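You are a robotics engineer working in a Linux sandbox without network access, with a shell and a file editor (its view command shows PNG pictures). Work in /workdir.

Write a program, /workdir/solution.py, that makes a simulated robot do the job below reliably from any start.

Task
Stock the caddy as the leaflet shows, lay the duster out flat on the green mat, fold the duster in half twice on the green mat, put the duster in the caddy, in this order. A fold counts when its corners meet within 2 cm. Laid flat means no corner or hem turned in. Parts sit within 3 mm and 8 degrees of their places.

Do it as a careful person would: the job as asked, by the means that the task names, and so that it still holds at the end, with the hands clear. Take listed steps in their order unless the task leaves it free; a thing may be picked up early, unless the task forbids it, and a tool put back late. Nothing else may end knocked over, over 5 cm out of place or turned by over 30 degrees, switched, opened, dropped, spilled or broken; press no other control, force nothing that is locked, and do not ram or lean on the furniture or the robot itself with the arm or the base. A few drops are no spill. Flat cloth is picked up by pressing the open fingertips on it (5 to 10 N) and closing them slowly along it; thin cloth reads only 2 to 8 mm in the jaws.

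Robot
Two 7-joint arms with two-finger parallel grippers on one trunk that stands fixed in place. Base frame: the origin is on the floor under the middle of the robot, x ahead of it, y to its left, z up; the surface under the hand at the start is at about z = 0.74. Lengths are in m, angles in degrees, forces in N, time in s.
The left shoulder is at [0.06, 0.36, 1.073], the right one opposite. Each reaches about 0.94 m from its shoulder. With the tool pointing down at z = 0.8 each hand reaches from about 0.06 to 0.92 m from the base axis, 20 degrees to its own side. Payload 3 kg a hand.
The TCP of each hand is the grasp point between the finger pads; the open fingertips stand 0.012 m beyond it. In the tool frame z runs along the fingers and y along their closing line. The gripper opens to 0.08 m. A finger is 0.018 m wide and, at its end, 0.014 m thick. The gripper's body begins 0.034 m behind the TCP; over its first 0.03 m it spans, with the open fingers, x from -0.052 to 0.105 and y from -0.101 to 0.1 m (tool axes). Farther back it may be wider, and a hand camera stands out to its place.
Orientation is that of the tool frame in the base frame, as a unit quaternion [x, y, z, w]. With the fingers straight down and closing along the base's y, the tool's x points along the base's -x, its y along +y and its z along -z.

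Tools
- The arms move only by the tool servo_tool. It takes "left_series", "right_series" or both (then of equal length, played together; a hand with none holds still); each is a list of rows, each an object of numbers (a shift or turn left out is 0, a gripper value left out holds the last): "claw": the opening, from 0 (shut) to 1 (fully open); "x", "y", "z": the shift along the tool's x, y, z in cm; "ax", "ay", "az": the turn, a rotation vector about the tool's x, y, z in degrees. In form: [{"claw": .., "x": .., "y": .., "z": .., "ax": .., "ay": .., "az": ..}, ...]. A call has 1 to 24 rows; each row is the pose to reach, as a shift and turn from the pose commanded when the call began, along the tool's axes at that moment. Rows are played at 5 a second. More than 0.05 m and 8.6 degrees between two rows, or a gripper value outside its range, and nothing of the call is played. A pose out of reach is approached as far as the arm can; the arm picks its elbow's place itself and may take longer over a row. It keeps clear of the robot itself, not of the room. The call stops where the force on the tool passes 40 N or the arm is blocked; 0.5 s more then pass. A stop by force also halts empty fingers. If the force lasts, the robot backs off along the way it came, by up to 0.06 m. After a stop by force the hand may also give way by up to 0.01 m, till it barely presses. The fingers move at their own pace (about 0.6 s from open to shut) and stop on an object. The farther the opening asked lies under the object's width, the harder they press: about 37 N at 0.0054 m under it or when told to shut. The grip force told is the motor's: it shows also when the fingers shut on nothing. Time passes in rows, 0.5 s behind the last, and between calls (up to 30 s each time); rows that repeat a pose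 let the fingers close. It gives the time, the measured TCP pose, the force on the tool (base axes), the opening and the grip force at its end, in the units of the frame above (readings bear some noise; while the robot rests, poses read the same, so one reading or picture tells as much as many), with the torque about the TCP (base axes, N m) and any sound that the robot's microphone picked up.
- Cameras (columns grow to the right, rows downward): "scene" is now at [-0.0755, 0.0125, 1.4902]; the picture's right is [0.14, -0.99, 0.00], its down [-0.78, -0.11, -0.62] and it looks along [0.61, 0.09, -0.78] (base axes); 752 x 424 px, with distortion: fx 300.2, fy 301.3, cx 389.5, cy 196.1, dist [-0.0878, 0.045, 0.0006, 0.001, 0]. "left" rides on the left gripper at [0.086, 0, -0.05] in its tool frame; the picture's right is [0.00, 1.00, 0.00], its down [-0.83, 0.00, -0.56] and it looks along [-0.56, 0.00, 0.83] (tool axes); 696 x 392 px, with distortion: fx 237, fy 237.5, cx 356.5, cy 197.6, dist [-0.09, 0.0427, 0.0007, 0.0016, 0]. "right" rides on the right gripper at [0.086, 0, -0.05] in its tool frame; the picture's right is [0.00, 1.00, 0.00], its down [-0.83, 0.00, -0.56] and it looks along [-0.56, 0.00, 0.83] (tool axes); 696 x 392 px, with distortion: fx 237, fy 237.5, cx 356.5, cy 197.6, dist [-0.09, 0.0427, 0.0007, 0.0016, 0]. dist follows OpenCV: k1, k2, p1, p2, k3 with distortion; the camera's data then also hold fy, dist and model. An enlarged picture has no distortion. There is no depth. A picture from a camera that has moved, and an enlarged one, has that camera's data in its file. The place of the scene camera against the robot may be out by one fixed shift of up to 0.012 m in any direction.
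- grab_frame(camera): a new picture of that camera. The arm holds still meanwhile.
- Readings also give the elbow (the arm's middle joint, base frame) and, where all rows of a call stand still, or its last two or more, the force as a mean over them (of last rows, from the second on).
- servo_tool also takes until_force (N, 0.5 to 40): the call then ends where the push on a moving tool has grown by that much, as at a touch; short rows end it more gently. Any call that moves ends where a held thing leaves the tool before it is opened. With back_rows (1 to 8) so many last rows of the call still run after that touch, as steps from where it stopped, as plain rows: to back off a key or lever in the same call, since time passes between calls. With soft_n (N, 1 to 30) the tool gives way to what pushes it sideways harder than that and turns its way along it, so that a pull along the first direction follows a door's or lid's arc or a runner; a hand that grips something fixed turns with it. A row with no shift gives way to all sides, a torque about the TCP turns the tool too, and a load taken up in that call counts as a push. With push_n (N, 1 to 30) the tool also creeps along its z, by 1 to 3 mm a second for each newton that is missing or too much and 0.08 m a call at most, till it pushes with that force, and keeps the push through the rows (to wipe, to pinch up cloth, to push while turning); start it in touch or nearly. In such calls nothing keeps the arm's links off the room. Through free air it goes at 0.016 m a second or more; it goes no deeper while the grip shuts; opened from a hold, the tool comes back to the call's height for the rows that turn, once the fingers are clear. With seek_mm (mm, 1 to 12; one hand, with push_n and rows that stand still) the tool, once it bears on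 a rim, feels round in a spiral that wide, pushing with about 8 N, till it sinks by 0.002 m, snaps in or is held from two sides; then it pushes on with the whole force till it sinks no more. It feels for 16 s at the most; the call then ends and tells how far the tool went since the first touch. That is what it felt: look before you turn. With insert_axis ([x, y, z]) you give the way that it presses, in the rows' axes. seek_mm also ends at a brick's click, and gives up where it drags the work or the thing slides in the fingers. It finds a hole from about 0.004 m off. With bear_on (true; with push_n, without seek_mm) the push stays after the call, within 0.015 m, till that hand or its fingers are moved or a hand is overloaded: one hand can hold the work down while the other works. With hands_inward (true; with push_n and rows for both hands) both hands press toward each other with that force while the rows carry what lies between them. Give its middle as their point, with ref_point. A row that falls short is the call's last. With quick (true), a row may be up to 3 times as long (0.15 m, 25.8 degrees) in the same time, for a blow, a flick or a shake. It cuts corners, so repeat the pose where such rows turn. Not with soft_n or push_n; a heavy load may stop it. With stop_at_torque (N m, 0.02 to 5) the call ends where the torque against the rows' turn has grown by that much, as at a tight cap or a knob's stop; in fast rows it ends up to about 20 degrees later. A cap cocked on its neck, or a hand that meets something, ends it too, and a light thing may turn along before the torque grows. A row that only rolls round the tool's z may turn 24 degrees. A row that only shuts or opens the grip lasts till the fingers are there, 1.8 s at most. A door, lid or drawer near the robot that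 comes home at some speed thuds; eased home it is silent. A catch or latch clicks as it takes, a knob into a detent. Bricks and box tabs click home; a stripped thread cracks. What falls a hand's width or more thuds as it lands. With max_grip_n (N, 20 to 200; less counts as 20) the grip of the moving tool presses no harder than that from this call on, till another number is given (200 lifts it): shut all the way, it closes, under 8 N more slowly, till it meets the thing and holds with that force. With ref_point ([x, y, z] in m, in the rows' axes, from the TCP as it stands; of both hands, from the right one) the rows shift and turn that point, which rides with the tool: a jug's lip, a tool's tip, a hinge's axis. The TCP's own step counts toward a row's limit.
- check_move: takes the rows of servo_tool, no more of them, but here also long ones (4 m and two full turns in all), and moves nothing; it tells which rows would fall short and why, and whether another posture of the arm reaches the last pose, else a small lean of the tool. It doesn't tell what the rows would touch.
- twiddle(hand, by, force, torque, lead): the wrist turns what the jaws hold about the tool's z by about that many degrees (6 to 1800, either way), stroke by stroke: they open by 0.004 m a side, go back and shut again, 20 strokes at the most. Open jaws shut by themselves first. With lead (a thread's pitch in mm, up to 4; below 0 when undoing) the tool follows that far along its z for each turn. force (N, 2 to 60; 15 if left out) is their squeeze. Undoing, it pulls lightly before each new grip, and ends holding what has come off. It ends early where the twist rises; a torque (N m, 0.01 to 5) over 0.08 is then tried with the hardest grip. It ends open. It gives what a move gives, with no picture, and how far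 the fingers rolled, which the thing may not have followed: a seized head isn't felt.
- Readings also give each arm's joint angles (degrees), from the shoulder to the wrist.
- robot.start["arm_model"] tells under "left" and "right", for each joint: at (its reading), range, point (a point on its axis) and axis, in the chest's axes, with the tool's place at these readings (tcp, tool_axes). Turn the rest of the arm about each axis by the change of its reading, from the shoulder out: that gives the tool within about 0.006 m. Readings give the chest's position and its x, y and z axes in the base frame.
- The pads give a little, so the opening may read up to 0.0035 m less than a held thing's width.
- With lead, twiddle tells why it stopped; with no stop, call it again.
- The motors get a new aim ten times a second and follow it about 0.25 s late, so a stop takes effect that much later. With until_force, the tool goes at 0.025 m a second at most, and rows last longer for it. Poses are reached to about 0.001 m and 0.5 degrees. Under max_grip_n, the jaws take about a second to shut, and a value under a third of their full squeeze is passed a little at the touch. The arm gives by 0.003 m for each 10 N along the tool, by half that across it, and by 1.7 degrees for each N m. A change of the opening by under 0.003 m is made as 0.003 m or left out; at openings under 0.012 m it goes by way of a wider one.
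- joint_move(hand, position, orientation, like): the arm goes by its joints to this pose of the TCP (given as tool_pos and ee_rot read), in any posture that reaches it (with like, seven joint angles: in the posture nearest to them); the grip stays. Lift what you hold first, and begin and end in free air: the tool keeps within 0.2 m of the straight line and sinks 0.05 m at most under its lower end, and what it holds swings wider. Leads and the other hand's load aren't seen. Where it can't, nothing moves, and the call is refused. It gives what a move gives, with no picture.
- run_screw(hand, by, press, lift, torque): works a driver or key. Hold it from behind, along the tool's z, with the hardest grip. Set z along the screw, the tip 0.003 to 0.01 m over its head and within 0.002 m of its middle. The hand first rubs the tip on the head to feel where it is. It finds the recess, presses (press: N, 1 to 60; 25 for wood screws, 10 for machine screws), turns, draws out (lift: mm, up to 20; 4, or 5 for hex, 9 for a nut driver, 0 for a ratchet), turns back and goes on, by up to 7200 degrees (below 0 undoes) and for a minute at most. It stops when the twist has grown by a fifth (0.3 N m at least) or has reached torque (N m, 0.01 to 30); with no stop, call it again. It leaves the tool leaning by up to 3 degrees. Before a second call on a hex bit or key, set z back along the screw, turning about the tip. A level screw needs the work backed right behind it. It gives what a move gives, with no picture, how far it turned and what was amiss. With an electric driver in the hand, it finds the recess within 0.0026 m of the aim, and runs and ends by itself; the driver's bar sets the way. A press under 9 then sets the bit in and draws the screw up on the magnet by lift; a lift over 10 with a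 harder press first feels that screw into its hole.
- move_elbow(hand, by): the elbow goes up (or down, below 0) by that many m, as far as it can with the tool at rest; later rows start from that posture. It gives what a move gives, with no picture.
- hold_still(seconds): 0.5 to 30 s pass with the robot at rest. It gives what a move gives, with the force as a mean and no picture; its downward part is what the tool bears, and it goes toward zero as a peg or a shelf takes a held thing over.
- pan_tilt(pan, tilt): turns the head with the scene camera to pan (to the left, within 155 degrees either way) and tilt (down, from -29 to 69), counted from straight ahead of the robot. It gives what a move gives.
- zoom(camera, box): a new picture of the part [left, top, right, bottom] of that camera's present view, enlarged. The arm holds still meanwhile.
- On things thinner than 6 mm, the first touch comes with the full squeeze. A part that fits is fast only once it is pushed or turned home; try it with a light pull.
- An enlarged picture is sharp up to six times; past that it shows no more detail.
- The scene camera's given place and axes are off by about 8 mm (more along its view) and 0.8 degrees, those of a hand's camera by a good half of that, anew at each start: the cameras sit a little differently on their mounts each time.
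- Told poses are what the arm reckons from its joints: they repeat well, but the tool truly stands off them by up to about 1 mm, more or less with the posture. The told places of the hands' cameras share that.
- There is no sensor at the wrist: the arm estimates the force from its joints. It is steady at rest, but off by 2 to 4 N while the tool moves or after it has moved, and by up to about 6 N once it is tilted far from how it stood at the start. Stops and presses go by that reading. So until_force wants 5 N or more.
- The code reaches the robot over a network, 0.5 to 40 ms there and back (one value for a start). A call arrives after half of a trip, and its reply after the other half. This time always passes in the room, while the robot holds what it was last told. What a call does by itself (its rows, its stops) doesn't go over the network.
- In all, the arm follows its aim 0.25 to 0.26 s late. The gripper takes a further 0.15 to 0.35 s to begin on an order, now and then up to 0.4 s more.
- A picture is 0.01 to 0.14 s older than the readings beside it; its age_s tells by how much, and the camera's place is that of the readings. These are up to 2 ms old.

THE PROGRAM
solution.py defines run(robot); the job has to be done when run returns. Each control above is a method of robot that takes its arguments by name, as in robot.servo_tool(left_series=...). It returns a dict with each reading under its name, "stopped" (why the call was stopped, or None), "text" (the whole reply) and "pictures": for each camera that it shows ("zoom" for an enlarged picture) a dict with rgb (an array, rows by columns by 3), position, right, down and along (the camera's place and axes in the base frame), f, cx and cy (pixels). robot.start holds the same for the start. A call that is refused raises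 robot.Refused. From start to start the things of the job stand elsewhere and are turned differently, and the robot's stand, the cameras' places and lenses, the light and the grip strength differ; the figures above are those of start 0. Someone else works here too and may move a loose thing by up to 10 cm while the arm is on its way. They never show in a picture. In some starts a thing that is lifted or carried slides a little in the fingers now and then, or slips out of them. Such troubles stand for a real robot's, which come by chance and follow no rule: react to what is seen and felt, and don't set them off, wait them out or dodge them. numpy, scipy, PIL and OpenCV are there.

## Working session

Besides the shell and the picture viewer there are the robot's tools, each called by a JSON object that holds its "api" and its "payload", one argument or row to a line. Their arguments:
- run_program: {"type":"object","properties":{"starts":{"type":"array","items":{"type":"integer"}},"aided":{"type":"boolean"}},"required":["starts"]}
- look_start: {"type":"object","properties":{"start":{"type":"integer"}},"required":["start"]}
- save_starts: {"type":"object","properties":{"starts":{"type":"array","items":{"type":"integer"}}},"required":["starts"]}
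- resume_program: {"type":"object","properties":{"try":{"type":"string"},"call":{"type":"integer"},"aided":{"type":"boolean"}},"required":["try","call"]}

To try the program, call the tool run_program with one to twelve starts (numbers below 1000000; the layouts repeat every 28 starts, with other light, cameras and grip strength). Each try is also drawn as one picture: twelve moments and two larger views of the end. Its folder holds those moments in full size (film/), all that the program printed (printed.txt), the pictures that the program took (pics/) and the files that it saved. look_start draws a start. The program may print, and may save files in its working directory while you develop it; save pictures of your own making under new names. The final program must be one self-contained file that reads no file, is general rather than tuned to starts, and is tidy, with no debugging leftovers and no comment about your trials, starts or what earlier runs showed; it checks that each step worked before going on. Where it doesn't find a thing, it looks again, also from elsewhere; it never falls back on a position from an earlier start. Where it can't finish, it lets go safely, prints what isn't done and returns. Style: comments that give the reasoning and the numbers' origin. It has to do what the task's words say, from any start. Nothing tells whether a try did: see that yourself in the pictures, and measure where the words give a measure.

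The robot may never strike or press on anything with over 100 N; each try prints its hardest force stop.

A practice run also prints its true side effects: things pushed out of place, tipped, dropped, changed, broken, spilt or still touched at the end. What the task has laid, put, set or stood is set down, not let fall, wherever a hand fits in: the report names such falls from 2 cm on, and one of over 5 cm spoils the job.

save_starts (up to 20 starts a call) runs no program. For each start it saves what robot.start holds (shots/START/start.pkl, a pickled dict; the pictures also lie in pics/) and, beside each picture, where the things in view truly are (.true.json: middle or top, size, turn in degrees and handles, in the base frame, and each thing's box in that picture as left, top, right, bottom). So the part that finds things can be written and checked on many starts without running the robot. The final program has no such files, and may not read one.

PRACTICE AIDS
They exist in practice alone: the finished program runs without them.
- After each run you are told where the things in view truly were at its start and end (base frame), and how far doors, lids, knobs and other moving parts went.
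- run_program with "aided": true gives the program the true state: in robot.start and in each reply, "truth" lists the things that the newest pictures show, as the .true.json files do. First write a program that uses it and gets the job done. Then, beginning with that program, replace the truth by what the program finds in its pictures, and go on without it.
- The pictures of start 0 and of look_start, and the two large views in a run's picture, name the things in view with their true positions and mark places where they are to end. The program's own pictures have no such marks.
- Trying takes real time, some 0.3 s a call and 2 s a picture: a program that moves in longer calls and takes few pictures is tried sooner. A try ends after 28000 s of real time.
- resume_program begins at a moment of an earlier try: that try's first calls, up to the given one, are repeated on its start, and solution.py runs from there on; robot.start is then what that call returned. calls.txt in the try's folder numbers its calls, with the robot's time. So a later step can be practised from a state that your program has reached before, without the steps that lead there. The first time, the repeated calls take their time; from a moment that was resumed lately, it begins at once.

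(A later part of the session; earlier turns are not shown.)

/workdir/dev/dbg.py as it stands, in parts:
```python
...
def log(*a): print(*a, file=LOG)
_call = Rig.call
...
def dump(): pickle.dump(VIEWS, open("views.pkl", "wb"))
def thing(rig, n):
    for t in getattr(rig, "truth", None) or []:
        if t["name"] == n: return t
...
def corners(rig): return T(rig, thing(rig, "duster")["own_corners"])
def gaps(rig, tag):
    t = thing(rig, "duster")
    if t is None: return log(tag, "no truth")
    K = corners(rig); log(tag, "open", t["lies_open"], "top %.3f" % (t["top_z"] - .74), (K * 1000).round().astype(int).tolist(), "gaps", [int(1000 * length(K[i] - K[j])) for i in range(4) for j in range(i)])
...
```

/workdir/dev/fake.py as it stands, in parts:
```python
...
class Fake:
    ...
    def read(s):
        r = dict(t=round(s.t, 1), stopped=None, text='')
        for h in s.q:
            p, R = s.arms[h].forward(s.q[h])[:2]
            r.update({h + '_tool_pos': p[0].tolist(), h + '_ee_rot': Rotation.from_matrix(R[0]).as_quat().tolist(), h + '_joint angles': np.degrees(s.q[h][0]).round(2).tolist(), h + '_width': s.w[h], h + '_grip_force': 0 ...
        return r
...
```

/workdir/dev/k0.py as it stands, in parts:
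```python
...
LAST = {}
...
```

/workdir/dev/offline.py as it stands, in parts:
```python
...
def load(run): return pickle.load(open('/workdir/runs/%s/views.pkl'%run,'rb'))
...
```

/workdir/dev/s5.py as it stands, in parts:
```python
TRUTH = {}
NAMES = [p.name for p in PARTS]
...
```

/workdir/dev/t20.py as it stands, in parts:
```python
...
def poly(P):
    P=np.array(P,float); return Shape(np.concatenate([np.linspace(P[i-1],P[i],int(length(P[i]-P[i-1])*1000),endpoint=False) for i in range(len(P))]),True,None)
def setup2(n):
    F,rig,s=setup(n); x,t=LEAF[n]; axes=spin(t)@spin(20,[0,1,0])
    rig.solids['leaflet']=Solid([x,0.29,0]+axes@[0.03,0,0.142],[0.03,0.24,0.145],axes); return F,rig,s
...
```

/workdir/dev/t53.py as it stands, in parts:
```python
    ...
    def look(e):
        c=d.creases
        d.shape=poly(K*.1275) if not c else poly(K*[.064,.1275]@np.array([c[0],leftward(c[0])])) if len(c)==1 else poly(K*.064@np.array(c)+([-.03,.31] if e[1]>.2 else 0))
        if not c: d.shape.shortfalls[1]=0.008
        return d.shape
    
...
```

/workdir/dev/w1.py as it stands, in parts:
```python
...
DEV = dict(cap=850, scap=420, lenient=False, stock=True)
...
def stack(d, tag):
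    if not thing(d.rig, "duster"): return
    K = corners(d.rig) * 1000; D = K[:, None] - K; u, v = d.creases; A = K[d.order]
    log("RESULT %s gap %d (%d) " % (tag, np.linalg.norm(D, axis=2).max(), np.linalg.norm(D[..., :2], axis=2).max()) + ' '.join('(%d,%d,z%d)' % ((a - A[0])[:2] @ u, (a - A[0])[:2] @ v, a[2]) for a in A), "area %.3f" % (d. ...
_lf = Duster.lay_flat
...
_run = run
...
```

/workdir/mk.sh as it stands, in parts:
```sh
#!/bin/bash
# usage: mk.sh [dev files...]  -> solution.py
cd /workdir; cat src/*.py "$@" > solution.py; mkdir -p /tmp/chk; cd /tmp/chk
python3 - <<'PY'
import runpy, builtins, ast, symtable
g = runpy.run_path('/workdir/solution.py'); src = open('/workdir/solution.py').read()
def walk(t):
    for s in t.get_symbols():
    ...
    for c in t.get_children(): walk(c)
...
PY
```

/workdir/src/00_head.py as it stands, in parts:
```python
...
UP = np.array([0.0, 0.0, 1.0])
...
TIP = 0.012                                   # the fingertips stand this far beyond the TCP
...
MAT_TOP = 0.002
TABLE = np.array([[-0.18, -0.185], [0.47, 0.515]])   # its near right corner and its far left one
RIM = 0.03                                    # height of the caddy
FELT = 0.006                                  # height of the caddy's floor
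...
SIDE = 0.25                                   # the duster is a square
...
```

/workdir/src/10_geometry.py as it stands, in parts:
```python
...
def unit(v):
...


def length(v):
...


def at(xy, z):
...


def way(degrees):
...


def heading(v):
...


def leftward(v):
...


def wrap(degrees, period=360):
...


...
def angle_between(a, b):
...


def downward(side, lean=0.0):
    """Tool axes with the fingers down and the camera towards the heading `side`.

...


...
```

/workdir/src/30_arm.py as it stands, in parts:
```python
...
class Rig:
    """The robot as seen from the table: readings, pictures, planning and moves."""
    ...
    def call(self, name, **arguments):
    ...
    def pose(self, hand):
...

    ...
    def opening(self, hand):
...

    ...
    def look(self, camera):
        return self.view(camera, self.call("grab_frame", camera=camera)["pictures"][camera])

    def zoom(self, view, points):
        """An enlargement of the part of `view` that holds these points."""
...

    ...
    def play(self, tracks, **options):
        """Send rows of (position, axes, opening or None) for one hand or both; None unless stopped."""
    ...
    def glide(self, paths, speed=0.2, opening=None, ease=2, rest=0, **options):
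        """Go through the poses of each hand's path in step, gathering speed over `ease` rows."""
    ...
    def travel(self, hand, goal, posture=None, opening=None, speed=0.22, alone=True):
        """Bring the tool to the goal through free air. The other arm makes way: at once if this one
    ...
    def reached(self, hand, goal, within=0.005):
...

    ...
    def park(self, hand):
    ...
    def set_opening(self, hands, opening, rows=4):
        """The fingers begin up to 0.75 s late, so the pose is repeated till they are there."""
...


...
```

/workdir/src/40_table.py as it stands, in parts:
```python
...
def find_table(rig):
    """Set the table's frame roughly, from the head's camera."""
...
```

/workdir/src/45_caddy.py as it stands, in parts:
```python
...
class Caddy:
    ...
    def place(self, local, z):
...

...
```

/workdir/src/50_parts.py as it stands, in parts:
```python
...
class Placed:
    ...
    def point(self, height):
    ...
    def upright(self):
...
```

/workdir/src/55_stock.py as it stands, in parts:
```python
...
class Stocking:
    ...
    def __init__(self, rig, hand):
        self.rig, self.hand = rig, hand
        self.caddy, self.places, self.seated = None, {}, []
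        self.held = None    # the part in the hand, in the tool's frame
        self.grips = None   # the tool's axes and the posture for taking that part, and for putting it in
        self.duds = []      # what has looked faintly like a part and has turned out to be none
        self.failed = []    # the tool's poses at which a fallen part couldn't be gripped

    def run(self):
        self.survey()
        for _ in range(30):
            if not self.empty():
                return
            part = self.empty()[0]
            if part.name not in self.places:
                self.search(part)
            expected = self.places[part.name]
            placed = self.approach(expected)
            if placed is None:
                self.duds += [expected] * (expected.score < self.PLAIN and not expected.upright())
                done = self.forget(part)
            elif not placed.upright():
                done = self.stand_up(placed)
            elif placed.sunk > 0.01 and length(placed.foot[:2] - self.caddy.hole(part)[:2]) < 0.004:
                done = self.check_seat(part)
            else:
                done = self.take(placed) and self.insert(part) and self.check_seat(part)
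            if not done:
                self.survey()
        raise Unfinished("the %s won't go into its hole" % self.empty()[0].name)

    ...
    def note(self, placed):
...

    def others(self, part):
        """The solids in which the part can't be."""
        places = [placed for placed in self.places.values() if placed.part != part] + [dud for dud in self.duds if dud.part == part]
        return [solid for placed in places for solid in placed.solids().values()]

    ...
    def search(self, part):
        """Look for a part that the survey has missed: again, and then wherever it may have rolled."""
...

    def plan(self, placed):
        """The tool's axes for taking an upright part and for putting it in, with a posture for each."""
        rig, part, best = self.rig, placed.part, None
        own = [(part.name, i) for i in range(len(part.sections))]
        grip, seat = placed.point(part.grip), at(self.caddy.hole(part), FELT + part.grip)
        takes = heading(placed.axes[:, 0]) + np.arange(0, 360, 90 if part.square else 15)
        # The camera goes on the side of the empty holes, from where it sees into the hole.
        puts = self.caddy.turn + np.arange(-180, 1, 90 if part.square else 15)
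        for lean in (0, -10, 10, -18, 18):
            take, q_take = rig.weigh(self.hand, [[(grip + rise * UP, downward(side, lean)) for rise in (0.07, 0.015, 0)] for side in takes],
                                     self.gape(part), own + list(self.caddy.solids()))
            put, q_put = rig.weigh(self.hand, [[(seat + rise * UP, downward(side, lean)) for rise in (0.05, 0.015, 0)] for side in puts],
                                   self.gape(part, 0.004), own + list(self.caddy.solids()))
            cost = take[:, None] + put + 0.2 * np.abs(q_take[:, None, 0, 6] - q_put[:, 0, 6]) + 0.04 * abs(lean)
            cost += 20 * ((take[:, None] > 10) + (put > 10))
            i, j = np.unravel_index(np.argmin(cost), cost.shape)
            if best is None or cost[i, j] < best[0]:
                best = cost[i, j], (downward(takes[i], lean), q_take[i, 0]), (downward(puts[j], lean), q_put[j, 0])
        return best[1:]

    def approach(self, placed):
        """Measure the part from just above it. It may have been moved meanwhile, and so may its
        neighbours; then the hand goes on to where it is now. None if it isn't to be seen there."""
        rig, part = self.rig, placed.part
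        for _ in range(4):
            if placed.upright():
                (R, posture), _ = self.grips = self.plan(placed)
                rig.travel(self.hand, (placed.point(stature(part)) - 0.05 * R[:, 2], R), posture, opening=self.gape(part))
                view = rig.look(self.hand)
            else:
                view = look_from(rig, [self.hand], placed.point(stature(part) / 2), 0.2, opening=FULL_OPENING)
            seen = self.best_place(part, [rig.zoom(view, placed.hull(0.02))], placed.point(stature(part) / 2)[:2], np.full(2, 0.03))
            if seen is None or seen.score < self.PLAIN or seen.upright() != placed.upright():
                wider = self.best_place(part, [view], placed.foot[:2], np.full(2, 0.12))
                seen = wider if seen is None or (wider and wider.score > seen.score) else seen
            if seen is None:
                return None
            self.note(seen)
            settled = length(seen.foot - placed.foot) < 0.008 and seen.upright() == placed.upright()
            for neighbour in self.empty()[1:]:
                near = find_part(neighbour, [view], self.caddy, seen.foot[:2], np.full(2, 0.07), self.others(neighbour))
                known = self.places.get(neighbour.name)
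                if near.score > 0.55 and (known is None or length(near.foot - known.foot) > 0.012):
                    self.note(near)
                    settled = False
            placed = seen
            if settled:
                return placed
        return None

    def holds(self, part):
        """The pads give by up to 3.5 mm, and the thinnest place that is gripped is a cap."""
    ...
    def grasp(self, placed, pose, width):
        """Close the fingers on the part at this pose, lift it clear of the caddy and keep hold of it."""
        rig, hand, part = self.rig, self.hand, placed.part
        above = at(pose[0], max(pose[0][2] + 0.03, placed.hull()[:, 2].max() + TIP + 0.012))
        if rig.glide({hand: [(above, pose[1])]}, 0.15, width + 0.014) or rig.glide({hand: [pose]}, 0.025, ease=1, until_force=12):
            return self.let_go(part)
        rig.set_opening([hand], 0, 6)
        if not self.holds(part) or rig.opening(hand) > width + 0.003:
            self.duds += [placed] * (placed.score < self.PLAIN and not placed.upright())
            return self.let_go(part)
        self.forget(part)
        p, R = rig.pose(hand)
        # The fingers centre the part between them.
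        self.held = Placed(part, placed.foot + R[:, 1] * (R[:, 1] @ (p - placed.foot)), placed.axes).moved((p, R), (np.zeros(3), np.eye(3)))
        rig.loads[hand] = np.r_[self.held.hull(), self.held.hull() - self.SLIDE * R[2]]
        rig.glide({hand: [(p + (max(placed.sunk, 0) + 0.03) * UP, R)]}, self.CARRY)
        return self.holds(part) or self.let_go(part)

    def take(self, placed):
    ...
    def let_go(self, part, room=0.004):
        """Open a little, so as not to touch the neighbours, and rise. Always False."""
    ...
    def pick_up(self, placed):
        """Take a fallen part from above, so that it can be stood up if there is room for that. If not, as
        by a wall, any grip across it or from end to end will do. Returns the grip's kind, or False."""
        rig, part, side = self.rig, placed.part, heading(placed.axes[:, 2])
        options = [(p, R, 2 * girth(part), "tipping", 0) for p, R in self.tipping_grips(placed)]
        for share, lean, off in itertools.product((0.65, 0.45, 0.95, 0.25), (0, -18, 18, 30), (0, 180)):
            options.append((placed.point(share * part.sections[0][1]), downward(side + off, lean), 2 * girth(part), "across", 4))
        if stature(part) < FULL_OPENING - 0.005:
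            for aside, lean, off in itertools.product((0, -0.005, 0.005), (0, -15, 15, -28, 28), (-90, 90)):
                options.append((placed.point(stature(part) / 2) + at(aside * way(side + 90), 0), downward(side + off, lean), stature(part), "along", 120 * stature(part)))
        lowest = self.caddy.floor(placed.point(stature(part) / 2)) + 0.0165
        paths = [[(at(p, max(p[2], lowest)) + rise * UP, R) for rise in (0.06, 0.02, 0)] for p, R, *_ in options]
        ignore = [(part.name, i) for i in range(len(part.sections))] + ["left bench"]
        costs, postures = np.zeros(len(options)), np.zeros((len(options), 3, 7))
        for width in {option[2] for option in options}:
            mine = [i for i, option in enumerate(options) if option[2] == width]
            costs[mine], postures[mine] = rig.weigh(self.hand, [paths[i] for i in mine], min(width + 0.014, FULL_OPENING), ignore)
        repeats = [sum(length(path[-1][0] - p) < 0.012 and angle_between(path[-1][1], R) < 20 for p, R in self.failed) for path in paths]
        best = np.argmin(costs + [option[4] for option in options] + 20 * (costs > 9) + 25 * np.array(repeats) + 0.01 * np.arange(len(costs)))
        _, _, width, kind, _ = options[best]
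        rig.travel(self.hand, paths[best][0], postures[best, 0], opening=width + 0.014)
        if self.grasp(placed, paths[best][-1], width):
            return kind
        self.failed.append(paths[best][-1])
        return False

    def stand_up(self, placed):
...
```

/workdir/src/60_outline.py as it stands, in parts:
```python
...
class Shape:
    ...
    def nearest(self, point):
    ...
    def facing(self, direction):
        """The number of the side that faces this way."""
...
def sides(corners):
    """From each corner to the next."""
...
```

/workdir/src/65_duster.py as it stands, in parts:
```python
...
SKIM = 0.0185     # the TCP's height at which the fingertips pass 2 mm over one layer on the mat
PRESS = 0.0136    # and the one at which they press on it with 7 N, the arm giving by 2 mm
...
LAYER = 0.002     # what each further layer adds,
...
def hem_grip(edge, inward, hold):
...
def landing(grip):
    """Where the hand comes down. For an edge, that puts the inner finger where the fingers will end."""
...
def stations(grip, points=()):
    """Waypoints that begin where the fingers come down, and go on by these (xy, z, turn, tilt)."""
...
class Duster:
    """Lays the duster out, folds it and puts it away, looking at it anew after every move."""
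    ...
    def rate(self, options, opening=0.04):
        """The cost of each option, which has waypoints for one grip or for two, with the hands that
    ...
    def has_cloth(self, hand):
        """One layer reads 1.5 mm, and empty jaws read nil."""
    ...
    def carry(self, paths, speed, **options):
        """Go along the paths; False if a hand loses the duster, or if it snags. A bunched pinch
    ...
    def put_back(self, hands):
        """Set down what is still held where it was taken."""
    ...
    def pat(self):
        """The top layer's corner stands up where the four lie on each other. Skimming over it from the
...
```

View /workdir/view/m.png

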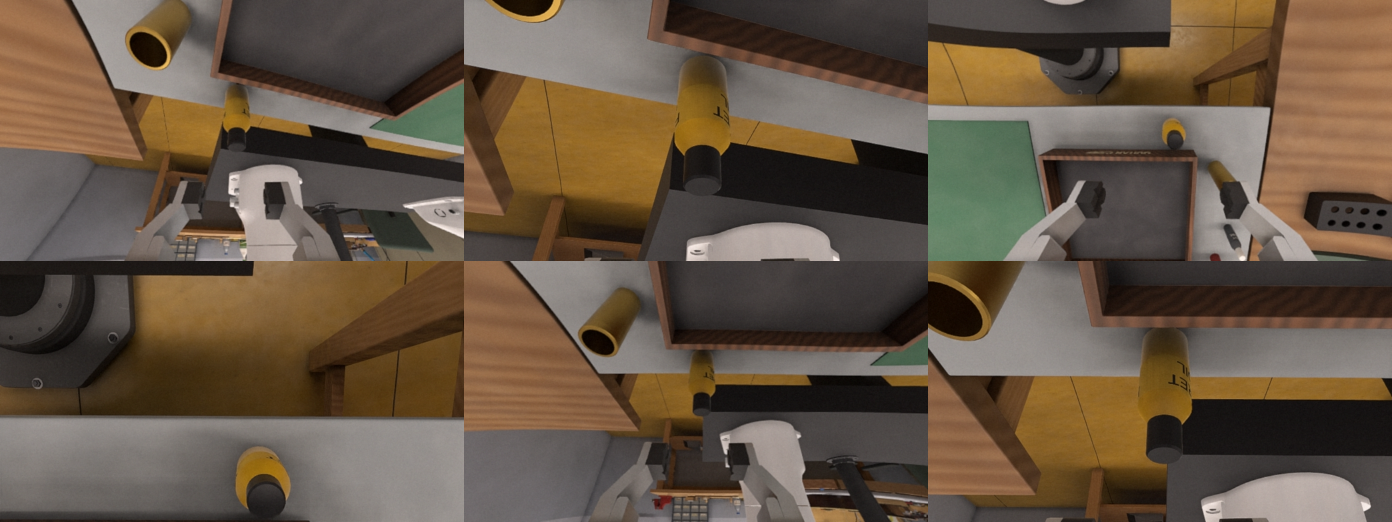

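```bash
cd /workdir; python3 - <<'E'
import re
p='src/55_stock.py'; s=open(p).read()
s=s.replace('''                self.duds += [expected] * (expected.score < self.PLAIN and not expected.upright())
''','''                self.distrust(expected)
''')
s=s.replace('''            self.duds += [placed] * (placed.score < self.PLAIN and not placed.upright())
''','''            self.distrust(placed)
''')
s=s.replace('''    def others(self, part):
''','''    def distrust(self, placed):
        if placed.score < self.PLAIN and not placed.upright():
            self.duds.append(placed)

    def others(self, part):
''')
open(p,'w').write(s)
E
cat > dev/b1.py <<'E'

def run(robot):
    import re
    rig = Rig(robot); find_table(rig); rig.park("right")
    sh = rig.arms["left"].shoulder; print("shoulder", sh.round(3))
    for dy in (0.015, -0.1, -0.2, -0.3, 0.1):
        y = sh[1] + dy
        for side in (0, 90, 180, -90):
            rig.travel("left", (np.array([0.0, y, 0.16]), downward(side)))
            p0, R0 = rig.pose("left"); out = []
            for lean in (0, 18, -18):
              for z in (0.056,) if lean else (0.056, 0.13):
                R = downward(side, lean); xs = np.arange(-0.06, -0.24, -0.01); rows = []
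                for x in xs:
                    step = np.r_[100 * R0.T @ (np.array([x, y, z]) - p0), Rotation.from_matrix(R0.T @ R).as_rotvec(degrees=True)]
                    rows.append(dict(zip(("x", "y", "z", "ax", "ay", "az"), step.tolist())))
                t = rig.call("check_move", left_series=rows).get("text", "?")
                if dy == 0.015 and side == 0 and not lean and z < 0.1: print(t[:900])
                m = re.search(r"row (\d+): ([^;)]*)", t)
                out.append("L%d z%d: %s" % (lean, 1000 * z, "%d %s" % (1000 * (xs[int(m.group(1)) - 1] - sh[0] + 0.06), m.group(2)[-14:]) if m else "ok"))
            print("dy %.2f side %d" % (dy, side), " | ".join(out))
E
./mk.sh dev/b1.py; grep -n "def downward" -A8 src/10_geometry.py; grep -n "def block" -B22 -A8 src/10_geometry.py
```

```text
UNDEFINED top side
UNDEFINED top x
UNDEFINED top y
built 2264 lines; run
40:def downward(side, lean=0.0):
41-    """Tool axes with the fingers down and the camera towards the heading `side`.
42-
43-    `lean` tips the fingers towards the camera's side. It turns about the closing line, so both
44-    fingers stay level and can still grip an upright thing or press on the mat together."""
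45-    return spin(side) @ spin(-lean, [0, 1, 0]) @ np.diag([1.0, -1.0, -1.0])
46-
47-
48-class Solid:
42-
43-    `lean` tips the fingers towards the camera's side. It turns about the closing line, so both
44-    fingers stay level and can still grip an upright thing or press on the mat together."""
45-    return spin(side) @ spin(-lean, [0, 1, 0]) @ np.diag([1.0, -1.0, -1.0])
46-
47-
48-class Solid:
49-    """A box, or a cylinder along its third axis, that the arms keep clear of."""
50-
51-    def __init__(self, centre, half, axes=np.eye(3), rod=False):
52-        self.centre, self.half, self.axes, self.rod = np.array(centre), np.array(half), axes, rod
53-
54-    def distance(self, points):
55-        local = np.abs((points - self.centre) @ self.axes)
56-        if self.rod:
57-            local[..., 0] = local[..., 1] = np.hypot(local[..., 0], local[..., 1])
58-        out = local - self.half
59-        if self.rod:
60-            out = out[..., 1:]
61-        return np.linalg.norm(np.maximum(out, 0), axis=-1) + np.minimum(out.max(-1), 0)
62-
63-
64:def block(x, y, top):
65-    """The box that stands on the table between these x and these y."""
66-    return Solid([np.mean(x), np.mean(y), top / 2], [np.ptp(x) / 2, np.ptp(y) / 2, top / 2])
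67-
```

{"api": "run_program", "payload": {
  "starts": [61]
}}

```text
start 61: the program ran to its end; ended at 101 s after 108 calls; force stops 0; side effects: none; picture: runs/083_start61/film.png
truly, at the start (base frame, m): graphite tube middle [0.637, 0.48, 0.767], turned -71.0 degrees; brass slide middle [0.49, 0.474, 0.77], turned -140.0 degrees; fret oil bottle middle [0.626, 0.355, 0.777], turned 111.0 degrees; string wax stick middle [0.275, 0.37, 0.774], turned 50.0 degrees; guitar polish bottle middle [0.411, 0.468, 0.785], turned -171.0 degrees; soundhole humidifier middle [0.637, 0.427, 0.777], turned -179.0 degrees; duster middle [0.684, -0.017, 0.754], its own corners [[0.626, 0.032, 0.741], [0.588, -0.039, 0.751], [0.789, -0.014, 0.741], [0.694, 0.076, 0.743]], 34% lying open; green mat top [0.437, 0.017, 0.742], turned 90.0 degrees; caddy top [0.422, 0.323, 0.746], turned 90.0 degrees; pickup cover middle [0.417, 0.668, 0.751], turned -90.0 degrees; black coil middle [0.389, 0.968, 0.746], turned -90.0 degrees; pole piece middle [0.547, 0.743, 0.76], turned -90.0 degrees; pole piece middle [0.547, 0.71, 0.76], turned -90.0 degrees; pole piece middle [0.547, 0.677, 0.76], turned -90.0 degrees; burnt valve middle [0.585, -0.322, 0.829], turned -90.0 degrees; pole piece middle [0.547, 0.644, 0.76], turned -90.0 degrees
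truly, at the end (base frame, m): graphite tube middle [0.637, 0.48, 0.767], turned -71.0 degrees; brass slide middle [0.49, 0.474, 0.77], turned -140.0 degrees; fret oil bottle middle [0.626, 0.355, 0.777], turned 111.0 degrees; string wax stick middle [0.275, 0.37, 0.774], turned 50.0 degrees; guitar polish bottle middle [0.411, 0.468, 0.785], turned -171.0 degrees; soundhole humidifier middle [0.637, 0.427, 0.777], turned -179.0 degrees; duster middle [0.684, -0.017, 0.754], its own corners [[0.626, 0.032, 0.741], [0.588, -0.039, 0.751], [0.789, -0.014, 0.741], [0.694, 0.076, 0.743]], 34% lying open; green mat top [0.437, 0.017, 0.742], turned 90.0 degrees; caddy top [0.422, 0.323, 0.746], turned 90.0 degrees; caddy middle [0.447, 0.323, 0.755], turned -90.0 degrees; pole piece middle [0.547, 0.644, 0.76], turned -90.0 degrees; pickup cover middle [0.417, 0.668, 0.751], turned -90.0 degrees; pole piece middle [0.597, 0.644, 0.76], turned -90.0 degrees; pole piece middle [0.547, 0.677, 0.76], turned -90.0 degrees; pole piece middle [0.597, 0.677, 0.76], turned -90.0 degrees; pole piece middle [0.547, 0.71, 0.76], turned -90.0 degrees
shoulder [-0.402  0.334  0.333]
left hand would fall short: row 8, 9, 10, 11, 12, 13, 14, 15, 16, 17, 18 (row 8: the arm would meet the robot's body; short by 0.008 m and 0.0 degrees; another posture of the arm reaches the last pose)
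dy 0.01 side 0 L0 z56: 332 e robot's body | L0 z130: 342 t the shoulder | L18 z56: 312 e robot's body | L-18 z56: 262 t the shoulder
dy 0.01 side 90 L0 z56: 282 t the shoulder | L0 z130: 312 t the shoulder | L18 z56: 292 t the shoulder | L-18 z56: 292 t the shoulder
dy 0.01 side 180 L0 z56: 282 t the shoulder | L0 z130: 312 t the shoulder | L18 z56: 232 t the shoulder | L-18 z56: 292 e robot's body
dy 0.01 side -90 L0 z56: 282 t the shoulder | L0 z130: 312 t the shoulder | L18 z56: 292 t the shoulder | L-18 z56: 282 t the shoulder
dy -0.10 side 0 L0 z56: 272 t the shoulder | L0 z130: 292 t the shoulder | L18 z56: 232 e robot's body | L-18 z56: ok
dy -0.10 side 90 L0 z56: 262 t the shoulder | L0 z130: 292 t the shoulder | L18 z56: 232 t the shoulder | L-18 z56: 232 e robot's body
dy -0.10 side 180 L0 z56: 262 t the shoulder | L0 z130: 292 t the shoulder | L18 z56: ok | L-18 z56: 272 e robot's body
dy -0.10 side -90 L0 z56: 262 t the shoulder | L0 z130: 292 t the shoulder | L18 z56: ok | L-18 z56: 232 t the shoulder
dy -0.20 side 0 L0 z56: ok | L0 z130: ok | L18 z56: ok | L-18 z56: ok
dy -0.20 side 90 L0 z56: ok | L0 z130: ok | L18 z56: ok | L-18 z56: ok
dy -0.20 side 180 L0 z56: ok | L0 z130: ok | L18 z56: ok | L-18 z56: ok
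dy -0.20 side -90 L0 z56: ok | L0 z130: ok | L18 z56: ok | L-18 z56: ok
dy -0.30 side 0 L0 z56: ok | L0 z130: ok | L18 z56: ok | L-18 z56: ok
dy -0.30 side 90 L0 z56: ok | L0 z130: ok | L18 z56: ok | L-18 z56: ok
dy -0.30 side 180 L0 z56: ok | L0 z130: ok | L18 z56: ok | L-18 z56: ok
dy -0.30 side -90 L0 z56: ok | L0 z130: 232 t the shoulder | L18 z56: ok | L-18 z56: ok
dy 0.10 side 0 L0 z56: 322 t the shoulder | L0 z130: 312 e robot's body | L18 z56: 292 e robot's body | L-18 z56: 252 e robot's body
dy 0.10 side 90 L0 z56: 262 t the shoulder | L0 z130: 292 t the shoulder | L18 z56: 252 t the shoulder | L-18 z56: 232 t the shoulder
dy 0.10 side 180 L0 z56: 262 t the shoulder | L0 z130: 292 t the shoulder | L18 z56: ok | L-18 z56: 232 e robot's body
dy 0.10 side -90 L0 z56: 262 t the shoulder | L0 z130: 292 t the shoulder | L18 z56: 232 t the shoulder | L-18 z56: 272 t the shoulder
```

```bash
cd /workdir; python3 - <<'E'
p='src/55_stock.py'; s=open(p).read()
def rep(a,b):
    global s
    assert s.count(a)==1, (s.count(a), a)
    s=s.replace(a,b)
rep('''        self.failed = []    # the tool's poses at which a fallen part couldn't be gripped
''','''        self.failed = []    # the tool's poses with which a part couldn't be seen or gripped
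''')
rep('''    def plan(self, placed):
''','''    def repeats(self, poses, within):
        """How often each of the poses has failed before, give or take this many degrees."""
        return np.array([sum(length(p - q) < 0.012 and angle_between(R, S) < within for q, S in self.failed) for p, R in poses])

    def plan(self, placed):
''')
rep('''        for lean in (0, -10, 10, -18, 18):
''','''        for lean in (0, -10, 10, -18, 18, -25, 25):
''')
rep('''            cost = take[:, None] + put + 0.2 * np.abs(q_take[:, None, 0, 6] - q_put[:, 0, 6]) + 0.04 * abs(lean)
''','''            # Seen across the table's near edge, a part doesn't stand out from the floor and the robot.
            doubts = 3 * self.repeats([(grip, downward(side, lean)) for side in takes], 35) + 2.5 * (grip[0] - 0.07 * np.cos(np.radians(takes)) < TABLE[0, 0])
            cost = (take + doubts)[:, None] + put + 0.2 * np.abs(q_take[:, None, 0, 6] - q_put[:, 0, 6]) + 0.04 * abs(lean) + (abs(lean) > 20)
''')
rep('''            if seen is None:
                return None
            self.note(seen)
''','''            if placed.upright() and (seen is None or (seen.score < self.PLAIN and not seen.upright())):
                self.failed.append((placed.point(part.grip), rig.pose(self.hand)[1]))
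                return None
            if seen is None:
                return None
            self.note(seen)
''')
rep('''        if rig.glide({hand: [(above, pose[1])]}, 0.15, width + 0.014) or rig.glide({hand: [pose]}, 0.025, ease=1, until_force=12):
            return self.let_go(part)
        rig.set_opening([hand], 0, 6)
        if not self.holds(part) or rig.opening(hand) > width + 0.003:
            self.distrust(placed)
            return self.let_go(part)
''','''        stopped = rig.glide({hand: [(above, pose[1])]}, 0.15, width + 0.014) or rig.glide({hand: [pose]}, 0.025, ease=1, until_force=12)
        if stopped or not rig.reached(hand, pose, 0.008):
            self.failed.append(pose)
            return self.let_go(part)
        rig.set_opening([hand], 0, 6)
        if not self.holds(part) or rig.opening(hand) > width + 0.003:
            self.failed.append(pose)
            self.distrust(placed)
            return self.let_go(part)
''')
rep('''        repeats = [sum(length(path[-1][0] - p) < 0.012 and angle_between(path[-1][1], R) < 20 for p, R in self.failed) for path in paths]
        best = np.argmin(costs + [option[4] for option in options] + 20 * (costs > 9) + 25 * np.array(repeats) + 0.01 * np.arange(len(costs)))
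''','''        costs += 20 * (costs > 9) + 25 * self.repeats([path[-1] for path in paths], 20) + 0.01 * np.arange(len(costs))
        best = np.argmin(costs + [option[4] for option in options])
''')
rep('''        if self.grasp(placed, paths[best][-1], width):
            return kind
        self.failed.append(paths[best][-1])
        return False
''','''        return self.grasp(placed, paths[best][-1], width) and kind
''')
open(p,'w').write(s)
E
cat dev/t52.py | cut -c1-200 | head -50
```

```text
src=open('/workdir/dev/t20.py').read().split("for n in map")[0]; exec(src)
os.chdir('/tmp')
for n in map(int,sys.argv[1:]):
    F,rig,s=setup2(n); d=Duster(rig,s); rig.n=0; d.has_cloth=lambda h: True; s.follow_caddy=lambda: None
    K=np.array([[-1,-1],[1,-1],[1,1],[-1,1]])
    if hasattr(S,'LAST'): S.LAST.update(im=np.zeros((300,300,3),np.uint8),K=np.random.rand(4,3))
    S.thing=lambda *a: dict(own_corners=np.random.rand(4,3),lies_open=1,top_z=1)
    def look(e):
        c=d.creases
        d.shape=poly(K*.1275) if not c else poly(K*[.064,.1275]@np.array([c[0],leftward(c[0])])) if len(c)==1 else poly(K*.064@np.array(c)+([-.03,.31] if e[1]>.2 else 0))
        if not c: d.shape.shortfalls[1]=0.008
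        return d.shape
    d.look=look; d.run(); print(n,'done',F.t,F.short[:3])
    # fallen parts
    s.seated=PARTS[:3]; [s.forget(p) for p in PARTS]; s.set_caddy(s.caddy); s.holds=lambda p:True
    for part,foot,dirn in ((PARTS[4],[0.0,0.3,0.018],20),(PARTS[4],[0.069,0.3,0.018],90),(PARTS[3],[0.06,0.25,0.0165],180),(PARTS[5],[-0.02,0.25,0.0135],0),(PARTS[5],[0.1,0.43,0.0075],170)):
        pl=Placed(part,foot,lying(dirn)); s.note(pl); rig.opening=lambda h:0.01; r=s.stand_up(pl); q=s.places.get(part.name); print(r,q and (q.foot.round(3),q.upright()),F.t,F.short[:3]); s.forget(par
```

```bash
cd /workdir; python3 - <<'E'
p='src/55_stock.py'; s=open(p).read()
a='''            if placed.upright() and (seen is None or (seen.score < self.PLAIN and not seen.upright())):
                self.failed.append((placed.point(part.grip), rig.pose(self.hand)[1]))
                return None
            if seen is None:
                return None
'''
b='''            if seen is None or (seen.score < self.PLAIN and placed.upright() and not seen.upright()):
                self.failed.append((placed.point(part.grip), rig.pose(self.hand)[1]))
                return None
'''
assert a in s; open(p,'w').write(s.replace(a,b))
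E
cat > dev/w3.py <<'E'

# experiments on the stow: where the stack is gripped, and whether the inner finger stays put
MODE = dict(sync=False)
DEV.update(sync2=False)
_pinch0 = _pinch
def _pinch(self, hand, grip, low):
    if not (MODE["sync"] and grip.edge): return _pinch0(self, hand, grip, low)
    rig = self.rig
    touched = rig.glide({hand: [low]}, 0.02, ease=1, until_force=8)
    p, R = rig.pose(hand)
    p = p - (0.0025 if touched else SKIM - PRESS) * UP
    slide, n = at(grip.point - landing(grip), 0), int(grip.opening / 0.0034)
    shares = [(0, 0)] * 3 + [(np.clip((k - 1.5) / n, 0, 1 - 0.005 / grip.opening), min(1, k / n)) for k in range(1, n + 4)]
    r = rig.play({hand: [(p + slid * slide, R, (1 - shut) * grip.opening) for slid, shut in shares]})
    rig.set_opening([hand], 0, 3)
    rig.glide({hand: [(rig.pose(hand)[0] + 0.001 * UP, R)]}, ease=1)
    return self.has_cloth(hand)
_fs = Duster.fold_second
def fs(self):
    MODE["sync"] = DEV["sync2"]; log("RESULT sync2", MODE["sync"])
    try: return _fs(self)
    finally: MODE["sync"] = False
Duster.fold_second = fs
def phase(d, hand, tag, shot=False):
    rig = d.rig; rig.truth = None; rig.call("grab_frame", camera=hand)
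    p, R = rig.pose(hand)
    if shot:
        v = rig.look("scene"); z = rig.zoom(v, [p + [x, y, h] for x in (-.1, .1) for y in (-.1, .1) for h in (-.17, .03)])
        d.nshot = getattr(d, "nshot", 0) + 1; cv2.imwrite("hang%d.jpg" % d.nshot, z.rgb.astype(np.uint8)[..., ::-1])
    if not thing(rig, "duster"): return log("RESULT     ", tag, "no truth")
    K = corners(rig)[d.order] * 1000; D = K[:, None] - K; fwd = unit(R[:2, 1]) * d.sign
    log("RESULT      %s gap %d w %.1f" % (tag, np.linalg.norm(D, axis=2).max(), 1000 * rig.opening(hand)), ' '.join('(%d,%d,z%d)' % ((a - 1000 * p)[:2] @ fwd, (a - 1000 * p)[:2] @ leftward(fwd), a[2]) for a in K), "tcp z %d" % (1000 * p[2]))
def hoist(self, where, tray, sync=True, hold=0.034, extra=0.0, tilt=0):
    shape, caddy, choices = self.shape, self.stocking.caddy, []
    log("RESULT TRIAL", where, "tray" if tray else "mat", "sync" if sync else "slide", hold, extra, tilt, "from tray" if shape.middle[1] > 0.2 else "")
    middle = caddy.place(caddy.TRAY_MIDDLE - [0.012, 0], 0)[:2] if tray else np.array([0.0, 0.0])
    floor = FELT if tray else MAT_TOP; low = SKIM + floor - MAT_TOP + 3 * LAYER + 0.01 * bool(tilt)
    if where == "crease":
        side = shape.facing(self.creases[1]); edge, inward, half, facings = shape.middles[side], leftward(unit(shape.sides[side])), SIDE / 4, (90, -90) if tray else (0, 90, 180, -90)
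    else:
        edge = shape.corners[np.argmax(shape.corners @ sum(self.creases) * (1 if where == "closed" else -1))]
        inward, half, facings = unit(shape.middle - edge), SIDE / math.sqrt(8), (135, 45, -135, -45)
    grip, hang = hem_grip(shape.nearest(edge), inward, hold), 2 * half - hold
    if where == "open": grip = hem_grip(edge + 0.003 * inward, inward, hold)
    for onward in (way(caddy.turn + facing) for facing in facings):
        for extra_turn in (0, 360, -360):
            turn, top = wrap(heading(onward) - heading(-inward)) + extra_turn, hang + TIP + RIM + 0.012 + extra
            if abs(turn) > 200: continue
            end, back = middle + (half - hold + 0.018) * onward, grip.point + 0.02 * inward
            over = end - (hang + 0.02) * onward
            steps = [(grip.point - 0.004 * inward, 0.036, 0), (back, hang + 0.01, 0), (back, top, 0), ((back + over) / 2, top, turn / 2), (over, top, turn)]
            steps += [(end - before * onward, z, turn, -tilt * share) for before, z, share in ((hang + 0.02, floor + hang + 0.035, 0), (hang + 0.008, floor + hang + 0.004, 0), (0.045, low + 0.025, 0.8), (0.015, low + 0.003, 1), (0, low, 1))]
            choices.append((grip, steps, [way(heading(crease) + turn) for crease in self.creases], 0.01 * abs(turn)))
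    costs, picks = self.rate([[stations(grip, steps)] for grip, steps, _, _ in choices])
    best = np.argmin(costs + [c[3] for c in choices]); log("        hoist costs", costs.round(1))
    if costs[best] > self.LIMIT: return log("RESULT   infeasible")
    (grip, _, creases, _), hands = choices[best], picks[best]; hand, path, _ = hands[0]
    self.sign = np.sign(path[0][1][:2, 1] @ -inward)
    MODE["sync"] = sync
    try: taken = self.take([grip], hands)
    finally: MODE["sync"] = False
    if not taken:
        log("RESULT   not taken"); self.look(shape.middle); return
    phase(self, hand, "pinch")
    ok = self.carry({hand: path[1:6]}, 0.1, ease=4, rest=4)
    phase(self, hand, "top  ", True)
    if ok:
        self.carry({hand: path[6:]}, 0.08, ease=3); phase(self, hand, "laid ")
        self.let_go([hand]); self.creases = creases
    else: self.put_back(hands)
    self.look(middle if ok else shape.middle); stack(self, "  " + where)
    if where == "open": self.pat()
def put_away(self):
    for trial in DEV["trials"]:
        if self.rig.last["t"] > DEV["cap"] + 330 or not 0.2 < self.shape.area / SIDE ** 2 < 0.31: break
        hoist(self, *trial[:2], **(trial[2] if len(trial) > 2 else {}))
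    return True
Duster.put_away = put_away
E
python3 - <<'E'
T={'a':'[("crease",0),("open",1),("closed",0),("crease",1)]',
'b':'[("open",0),("crease",1,dict(extra=.04)),("open",0,dict(sync=False)),("closed",1)]',
'c':'[("closed",0),("open",1,dict(tilt=25)),("crease",0),("open",1)]',
'd':'[("crease",1,dict(extra=.04)),("open",0,dict(tilt=25)),("closed",1),("open",0,dict(sync=False))]',
'e':'[("open",1),("closed",0),("crease",1,dict(extra=.04)),("open",0,dict(tilt=25))]'}
L=['stock=False, cap=720, sync2=%s, trials=%s'%(i%2==0,T[k]) for i,k in enumerate('abcdeabcde')]
open('/workdir/dev/variants.txt','w').write('\n'.join(L)+'\n')
E
cat dev/variants.txt; sed -n 1,40p dev/t20.py | cut -c1-200
```

```text
stock=False, cap=720, sync2=True, trials=[("crease",0),("open",1),("closed",0),("crease",1)]
stock=False, cap=720, sync2=False, trials=[("open",0),("crease",1,dict(extra=.04)),("open",0,dict(sync=False)),("closed",1)]
stock=False, cap=720, sync2=True, trials=[("closed",0),("open",1,dict(tilt=25)),("crease",0),("open",1)]
stock=False, cap=720, sync2=False, trials=[("crease",1,dict(extra=.04)),("open",0,dict(tilt=25)),("closed",1),("open",0,dict(sync=False))]
stock=False, cap=720, sync2=True, trials=[("open",1),("closed",0),("crease",1,dict(extra=.04)),("open",0,dict(tilt=25))]
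stock=False, cap=720, sync2=False, trials=[("crease",0),("open",1),("closed",0),("crease",1)]
stock=False, cap=720, sync2=True, trials=[("open",0),("crease",1,dict(extra=.04)),("open",0,dict(sync=False)),("closed",1)]
stock=False, cap=720, sync2=False, trials=[("closed",0),("open",1,dict(tilt=25)),("crease",0),("open",1)]
stock=False, cap=720, sync2=True, trials=[("crease",1,dict(extra=.04)),("open",0,dict(tilt=25)),("closed",1),("open",0,dict(sync=False))]
stock=False, cap=720, sync2=False, trials=[("open",1),("closed",0),("crease",1,dict(extra=.04)),("open",0,dict(tilt=25))]
exec(open('/workdir/dev/t21.py').read().split("if __name__")[0])
LEAF={0:(.278,-2),2:(.236,-5),8:(.222,-3),7:(.264,-1),14:(.266,0),15:(.28,-3),23:(.262,-1),4:(.276,-1),22:(.236,-3),19:(.23,4),1:(.238,3),3:(.248,0)}
def poly(P):
    P=np.array(P,float); return Shape(np.concatenate([np.linspace(P[i-1],P[i],int(length(P[i]-P[i-1])*1000),endpoint=False) for i in range(len(P))]),True,None)
def setup2(n):
    F,rig,s=setup(n); x,t=LEAF[n]; axes=spin(t)@spin(20,[0,1,0])
    rig.solids['leaflet']=Solid([x,0.29,0]+axes@[0.03,0,0.142],[0.03,0.24,0.145],axes); return F,rig,s
S.closeup=lambda *a: None; S.gaps=lambda *a: None
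for n in map(int,sys.argv[1:]):
    F,rig,s=setup2(n); d=Duster(rig,s)
    d.look=lambda e: None; d.unmoved=lambda *a: True; d.has_cloth=lambda h: True
    _c=d.plan_lay; LAST=[None]; rig.n=0; os.chdir('/tmp')
    if hasattr(S,'LAST'): S.LAST.update(im=np.zeros((300,300,3),np.uint8),K=np.random.rand(4,3))
    def ch(g,o,sp):
        t=time.time(); r=_c(g,o,sp); LAST[0]=r[1] or LAST[0]
        print('   plan',o.hang,'cost %.1f'%r[0],r[1] and (r[1][0],r[1][2].round(3).tolist(),round(float(r[1][3]),1)),[(h,(path[0][0][:2]*1000).round().tolist(),round(heading(path[0][1][:,0])),(path[-1
    d.plan_lay=ch; print(n)
    _f=d.fold
    def pf(choices,*a):
        costs = d.rate([[stations(grip, steps) for grip, steps in moves] for moves, _, _ in choices])[0]
        print("   fold", [(int(i), choices[i][1][-1].round(1).tolist(), round(float(costs[i]), 1), round(float(choices[i][2]), 1)) for i in np.argsort(costs + [c[2] for c in choices])[:3]]); return _f
    d.fold=pf
    def put(P): P=np.array(P)@np.array([way(LAST[0][0]),way(LAST[0][0]+90)])+LAST[0][1]; d.shape=poly(P)
    def half():
        C=d.shape.corners; f=-d.creases[-1]; d.shape=poly(C+np.maximum(0,(d.shape.middle-C)@f)[:,None]*f-(SIDE/4*f if len(d.creases)==1 else 0))
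    try:
        SQ=np.array(SQUARE.outline)[[0,1,3,2]]
        d.shape=poly([[.2,-.02],[.25,-.1],[.38,-.08],[.33,.04]]); d.spread()
        put([(0.023, 0), (-0.1,0.03),(-0.25, 0.07), (-0.325, 0), (-0.26, -0.06)]); d.spread()
        put([(0,-.175),(0,.175),(-.175,0)]); d.curl=.009; d.peel(); d.spread()
        put(SQ); _re=d.reach; d.reach=lambda *a:(lambda r:(print('   reach',r,end=''),r)[1])(_re(*a)); keep=d.shape; d.shape=poly((keep.corners-keep.middle)*0.95+keep.middle+[0.03,0.02]); d.smooth(); 
        half(); d.fold_second(); half(); d.skim(); d.press(.028,.006); print(d.neat(.125)); _r=d.rate; d.rate=lambda *a:(lambda r:(print('   stow',r[0].round(1)),r)[1])(_r(*a)); d.stow(); d.shape=poly
    except (Unfinished,IndexError) as e: print(repr(e),F.short[-6:],rig.pose("right")[0],rig.pose("left")[0])
```

```bash
cd /workdir; cat >> dev/w3.py <<'E'
_run3 = run
def run(robot):
    for n in (5, 11):
        s0 = pickle.load(open("/workdir/shots/%d/start.pkl" % n, "rb"))
        if all(np.allclose(s0[k], robot.start[k], atol=0.004) for k in ("left_tool_pos", "right_tool_pos")) and np.allclose(s0["head pan, tilt"], robot.start["head pan, tilt"], atol=0.5):
            DEV.update(cloth=False, scap=700); log("STOCK ONLY", n)
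            for t in robot.start.get("truth") or []:
                if t["name"] in NAMES: TRUTH[t["name"]] = t
            try: return _run(robot)
            finally: dump()
    _run3(robot)
E
python3 - <<'E'
import pickle,numpy as np
S=[pickle.load(open('/workdir/shots/%d/start.pkl'%n,'rb')) for n in range(28)]
for n in (5,11):
    print(n,[m for m in range(28) if all(np.allclose(S[n][k],S[m][k],atol=.004) for k in ("left_tool_pos","right_tool_pos")) and np.allclose(S[n]["head pan, tilt"],S[m]["head pan, tilt"],atol=.5)], S[n]["left_tool_pos"], S[n]["head pan, tilt"])
V=pickle.load(open('/workdir/runs/082_start61/views.pkl','rb')); print(V[0]['last']["left_tool_pos"], V[0]['last']["right_tool_pos"], V[0]['last']["head pan, tilt"], S[5]["right_tool_pos"])
V=pickle.load(open('/workdir/runs/082_start67/views.pkl','rb')); print(V[0]['last']["left_tool_pos"], V[0]['last']["right_tool_pos"], V[0]['last']["head pan, tilt"], S[11]["right_tool_pos"])
E
./mk.sh dev/dbg.py dev/k0.py dev/s5.py dev/w1.py dev/w2.py dev/w3.py
cat > dev/t54.py <<'E'
src=open('/workdir/dev/t20.py').read().split("for n in map")[0]; exec(src)
os.chdir('/tmp')
for n in map(int,sys.argv[1:]):
  for line in open('/workdir/dev/variants.txt').read().split('\n')[:5]:
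    F,rig,s=setup2(n); d=Duster(rig,s); rig.n=0; d.has_cloth=lambda h: True; s.follow_caddy=lambda: None
    K=np.array([[-1,-1],[1,-1],[1,1],[-1,1]]); S.DEV.update(eval('dict(%s)'%line)); S.DEV['cap']=9000
    S.LAST.update(im=np.zeros((300,300,3),np.uint8),K=np.random.rand(4,3))
    S.thing=lambda *a: dict(own_corners=np.random.rand(4,3),lies_open=1,top_z=1)
    S.log=lambda *a: print(*a) if 'TRIAL' in a[0] or 'costs' in a[0] or 'infeas' in a[0] or 'taken' in a[0] else None
    class V: rgb=np.zeros((9,9,3))
    rig.look=lambda c: V; rig.zoom=lambda *a: V; _call=rig.call; rig.call=lambda name,**k: {} if name=='grab_frame' else _call(name,**k)
    def look(e):
        c=d.creases
        d.shape=poly(K*.1275) if not c else poly(K*[.064,.1275]@np.array([c[0],leftward(c[0])])) if len(c)==1 else poly(K*.064@np.array(c)+([-.03,.31] if e[1]>.2 else [0.03,-0.06]))
        return d.shape
    d.look=look; d.run(); print(n,'done',F.t,F.short[:3])
E
python3 dev/t54.py 1 2>&1 | tail -50
```

```text
5 [5] [0.2536, 0.7324, 1.0052] [10.2, 51.8]
11 [11] [0.386, 0.5235, 1.0378] [23.1, 52.7]
[0.2541, 0.7322, 0.9893] [0.5538, 0.0166, 1.0028] [19.0, 54.6] [0.6196, 0.0221, 1.0371]
[0.0684, 0.7801, 1.036] [0.4085, 0.0342, 1.0576] [18.3, 51.9] [0.4844, 0.0293, 1.0439]
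UNDEFINED top side
UNDEFINED top x
UNDEFINED top y
UNDEFINED top p
built 2604 lines; run
RESULT TRIAL closed mat sync 0.034 0.0 0 
        hoist costs [0. 0. 0. 0. 0.]
RESULT TRIAL crease tray sync 0.034 0.0 0 
        hoist costs [0.8 0.8 0.8]
1 done 252.09999999999553 []
RESULT TRIAL open mat sync 0.034 0.0 0 
        hoist costs [0.7 0.7 0.7 0.7 0.7]
RESULT TRIAL crease tray sync 0.034 0.04 0 
        hoist costs [0.8 0.8 0.8]
RESULT TRIAL open mat slide 0.034 0.0 0 from tray
        hoist costs [10.7 10.7 10.7 10.7 10.7]
RESULT   infeasible
RESULT TRIAL closed tray sync 0.034 0.0 0 from tray
        hoist costs [13.1 47.6 48.6 13.2 13.1]
RESULT   infeasible
1 done 266.2999999999948 []
RESULT TRIAL closed mat sync 0.034 0.0 0 
        hoist costs [0. 0. 0. 0. 0.]
RESULT TRIAL open tray sync 0.034 0.0 25 
        hoist costs [110.1   6.7  18.6   6.7  15.3]
RESULT TRIAL crease mat sync 0.034 0.0 0 from tray
        hoist costs [ 17.8  17.8 113.1  17.8  17.8]
RESULT   infeasible
RESULT TRIAL open tray sync 0.034 0.0 0 from tray
        hoist costs [10.9 80.4 66.2 12.  13. ]
RESULT   infeasible
1 done 259.99999999999505 []
RESULT TRIAL crease tray sync 0.034 0.04 0 
        hoist costs [0.8 0.8 0.8]
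RESULT TRIAL open mat sync 0.034 0.0 25 from tray
        hoist costs [10.7 10.7 10.7 10.7 10.7]
RESULT   infeasible
RESULT TRIAL closed tray sync 0.034 0.0 0 from tray
        hoist costs [13.1 47.6 48.6 13.2 13.1]
RESULT   infeasible
RESULT TRIAL open mat slide 0.034 0.0 0 from tray
        hoist costs [10.7 10.7 10.7 10.7 10.7]
RESULT   infeasible
1 done 204.09999999999755 []
RESULT TRIAL open tray sync 0.034 0.0 0 
        hoist costs [ 7.5  7.5 17.7  8.5  8.1]
RESULT   infeasible
RESULT TRIAL closed mat sync 0.034 0.0 0 
        hoist costs [0. 0. 0. 0. 0.]
RESULT TRIAL crease tray sync 0.034 0.04 0 
        hoist costs [0.8 0.8 0.8]
RESULT TRIAL open mat sync 0.034 0.0 25 from tray
        hoist costs [10.7 10.7 10.7 10.7 10.7]
RESULT   infeasible
1 done 228.49999999999653 []
```

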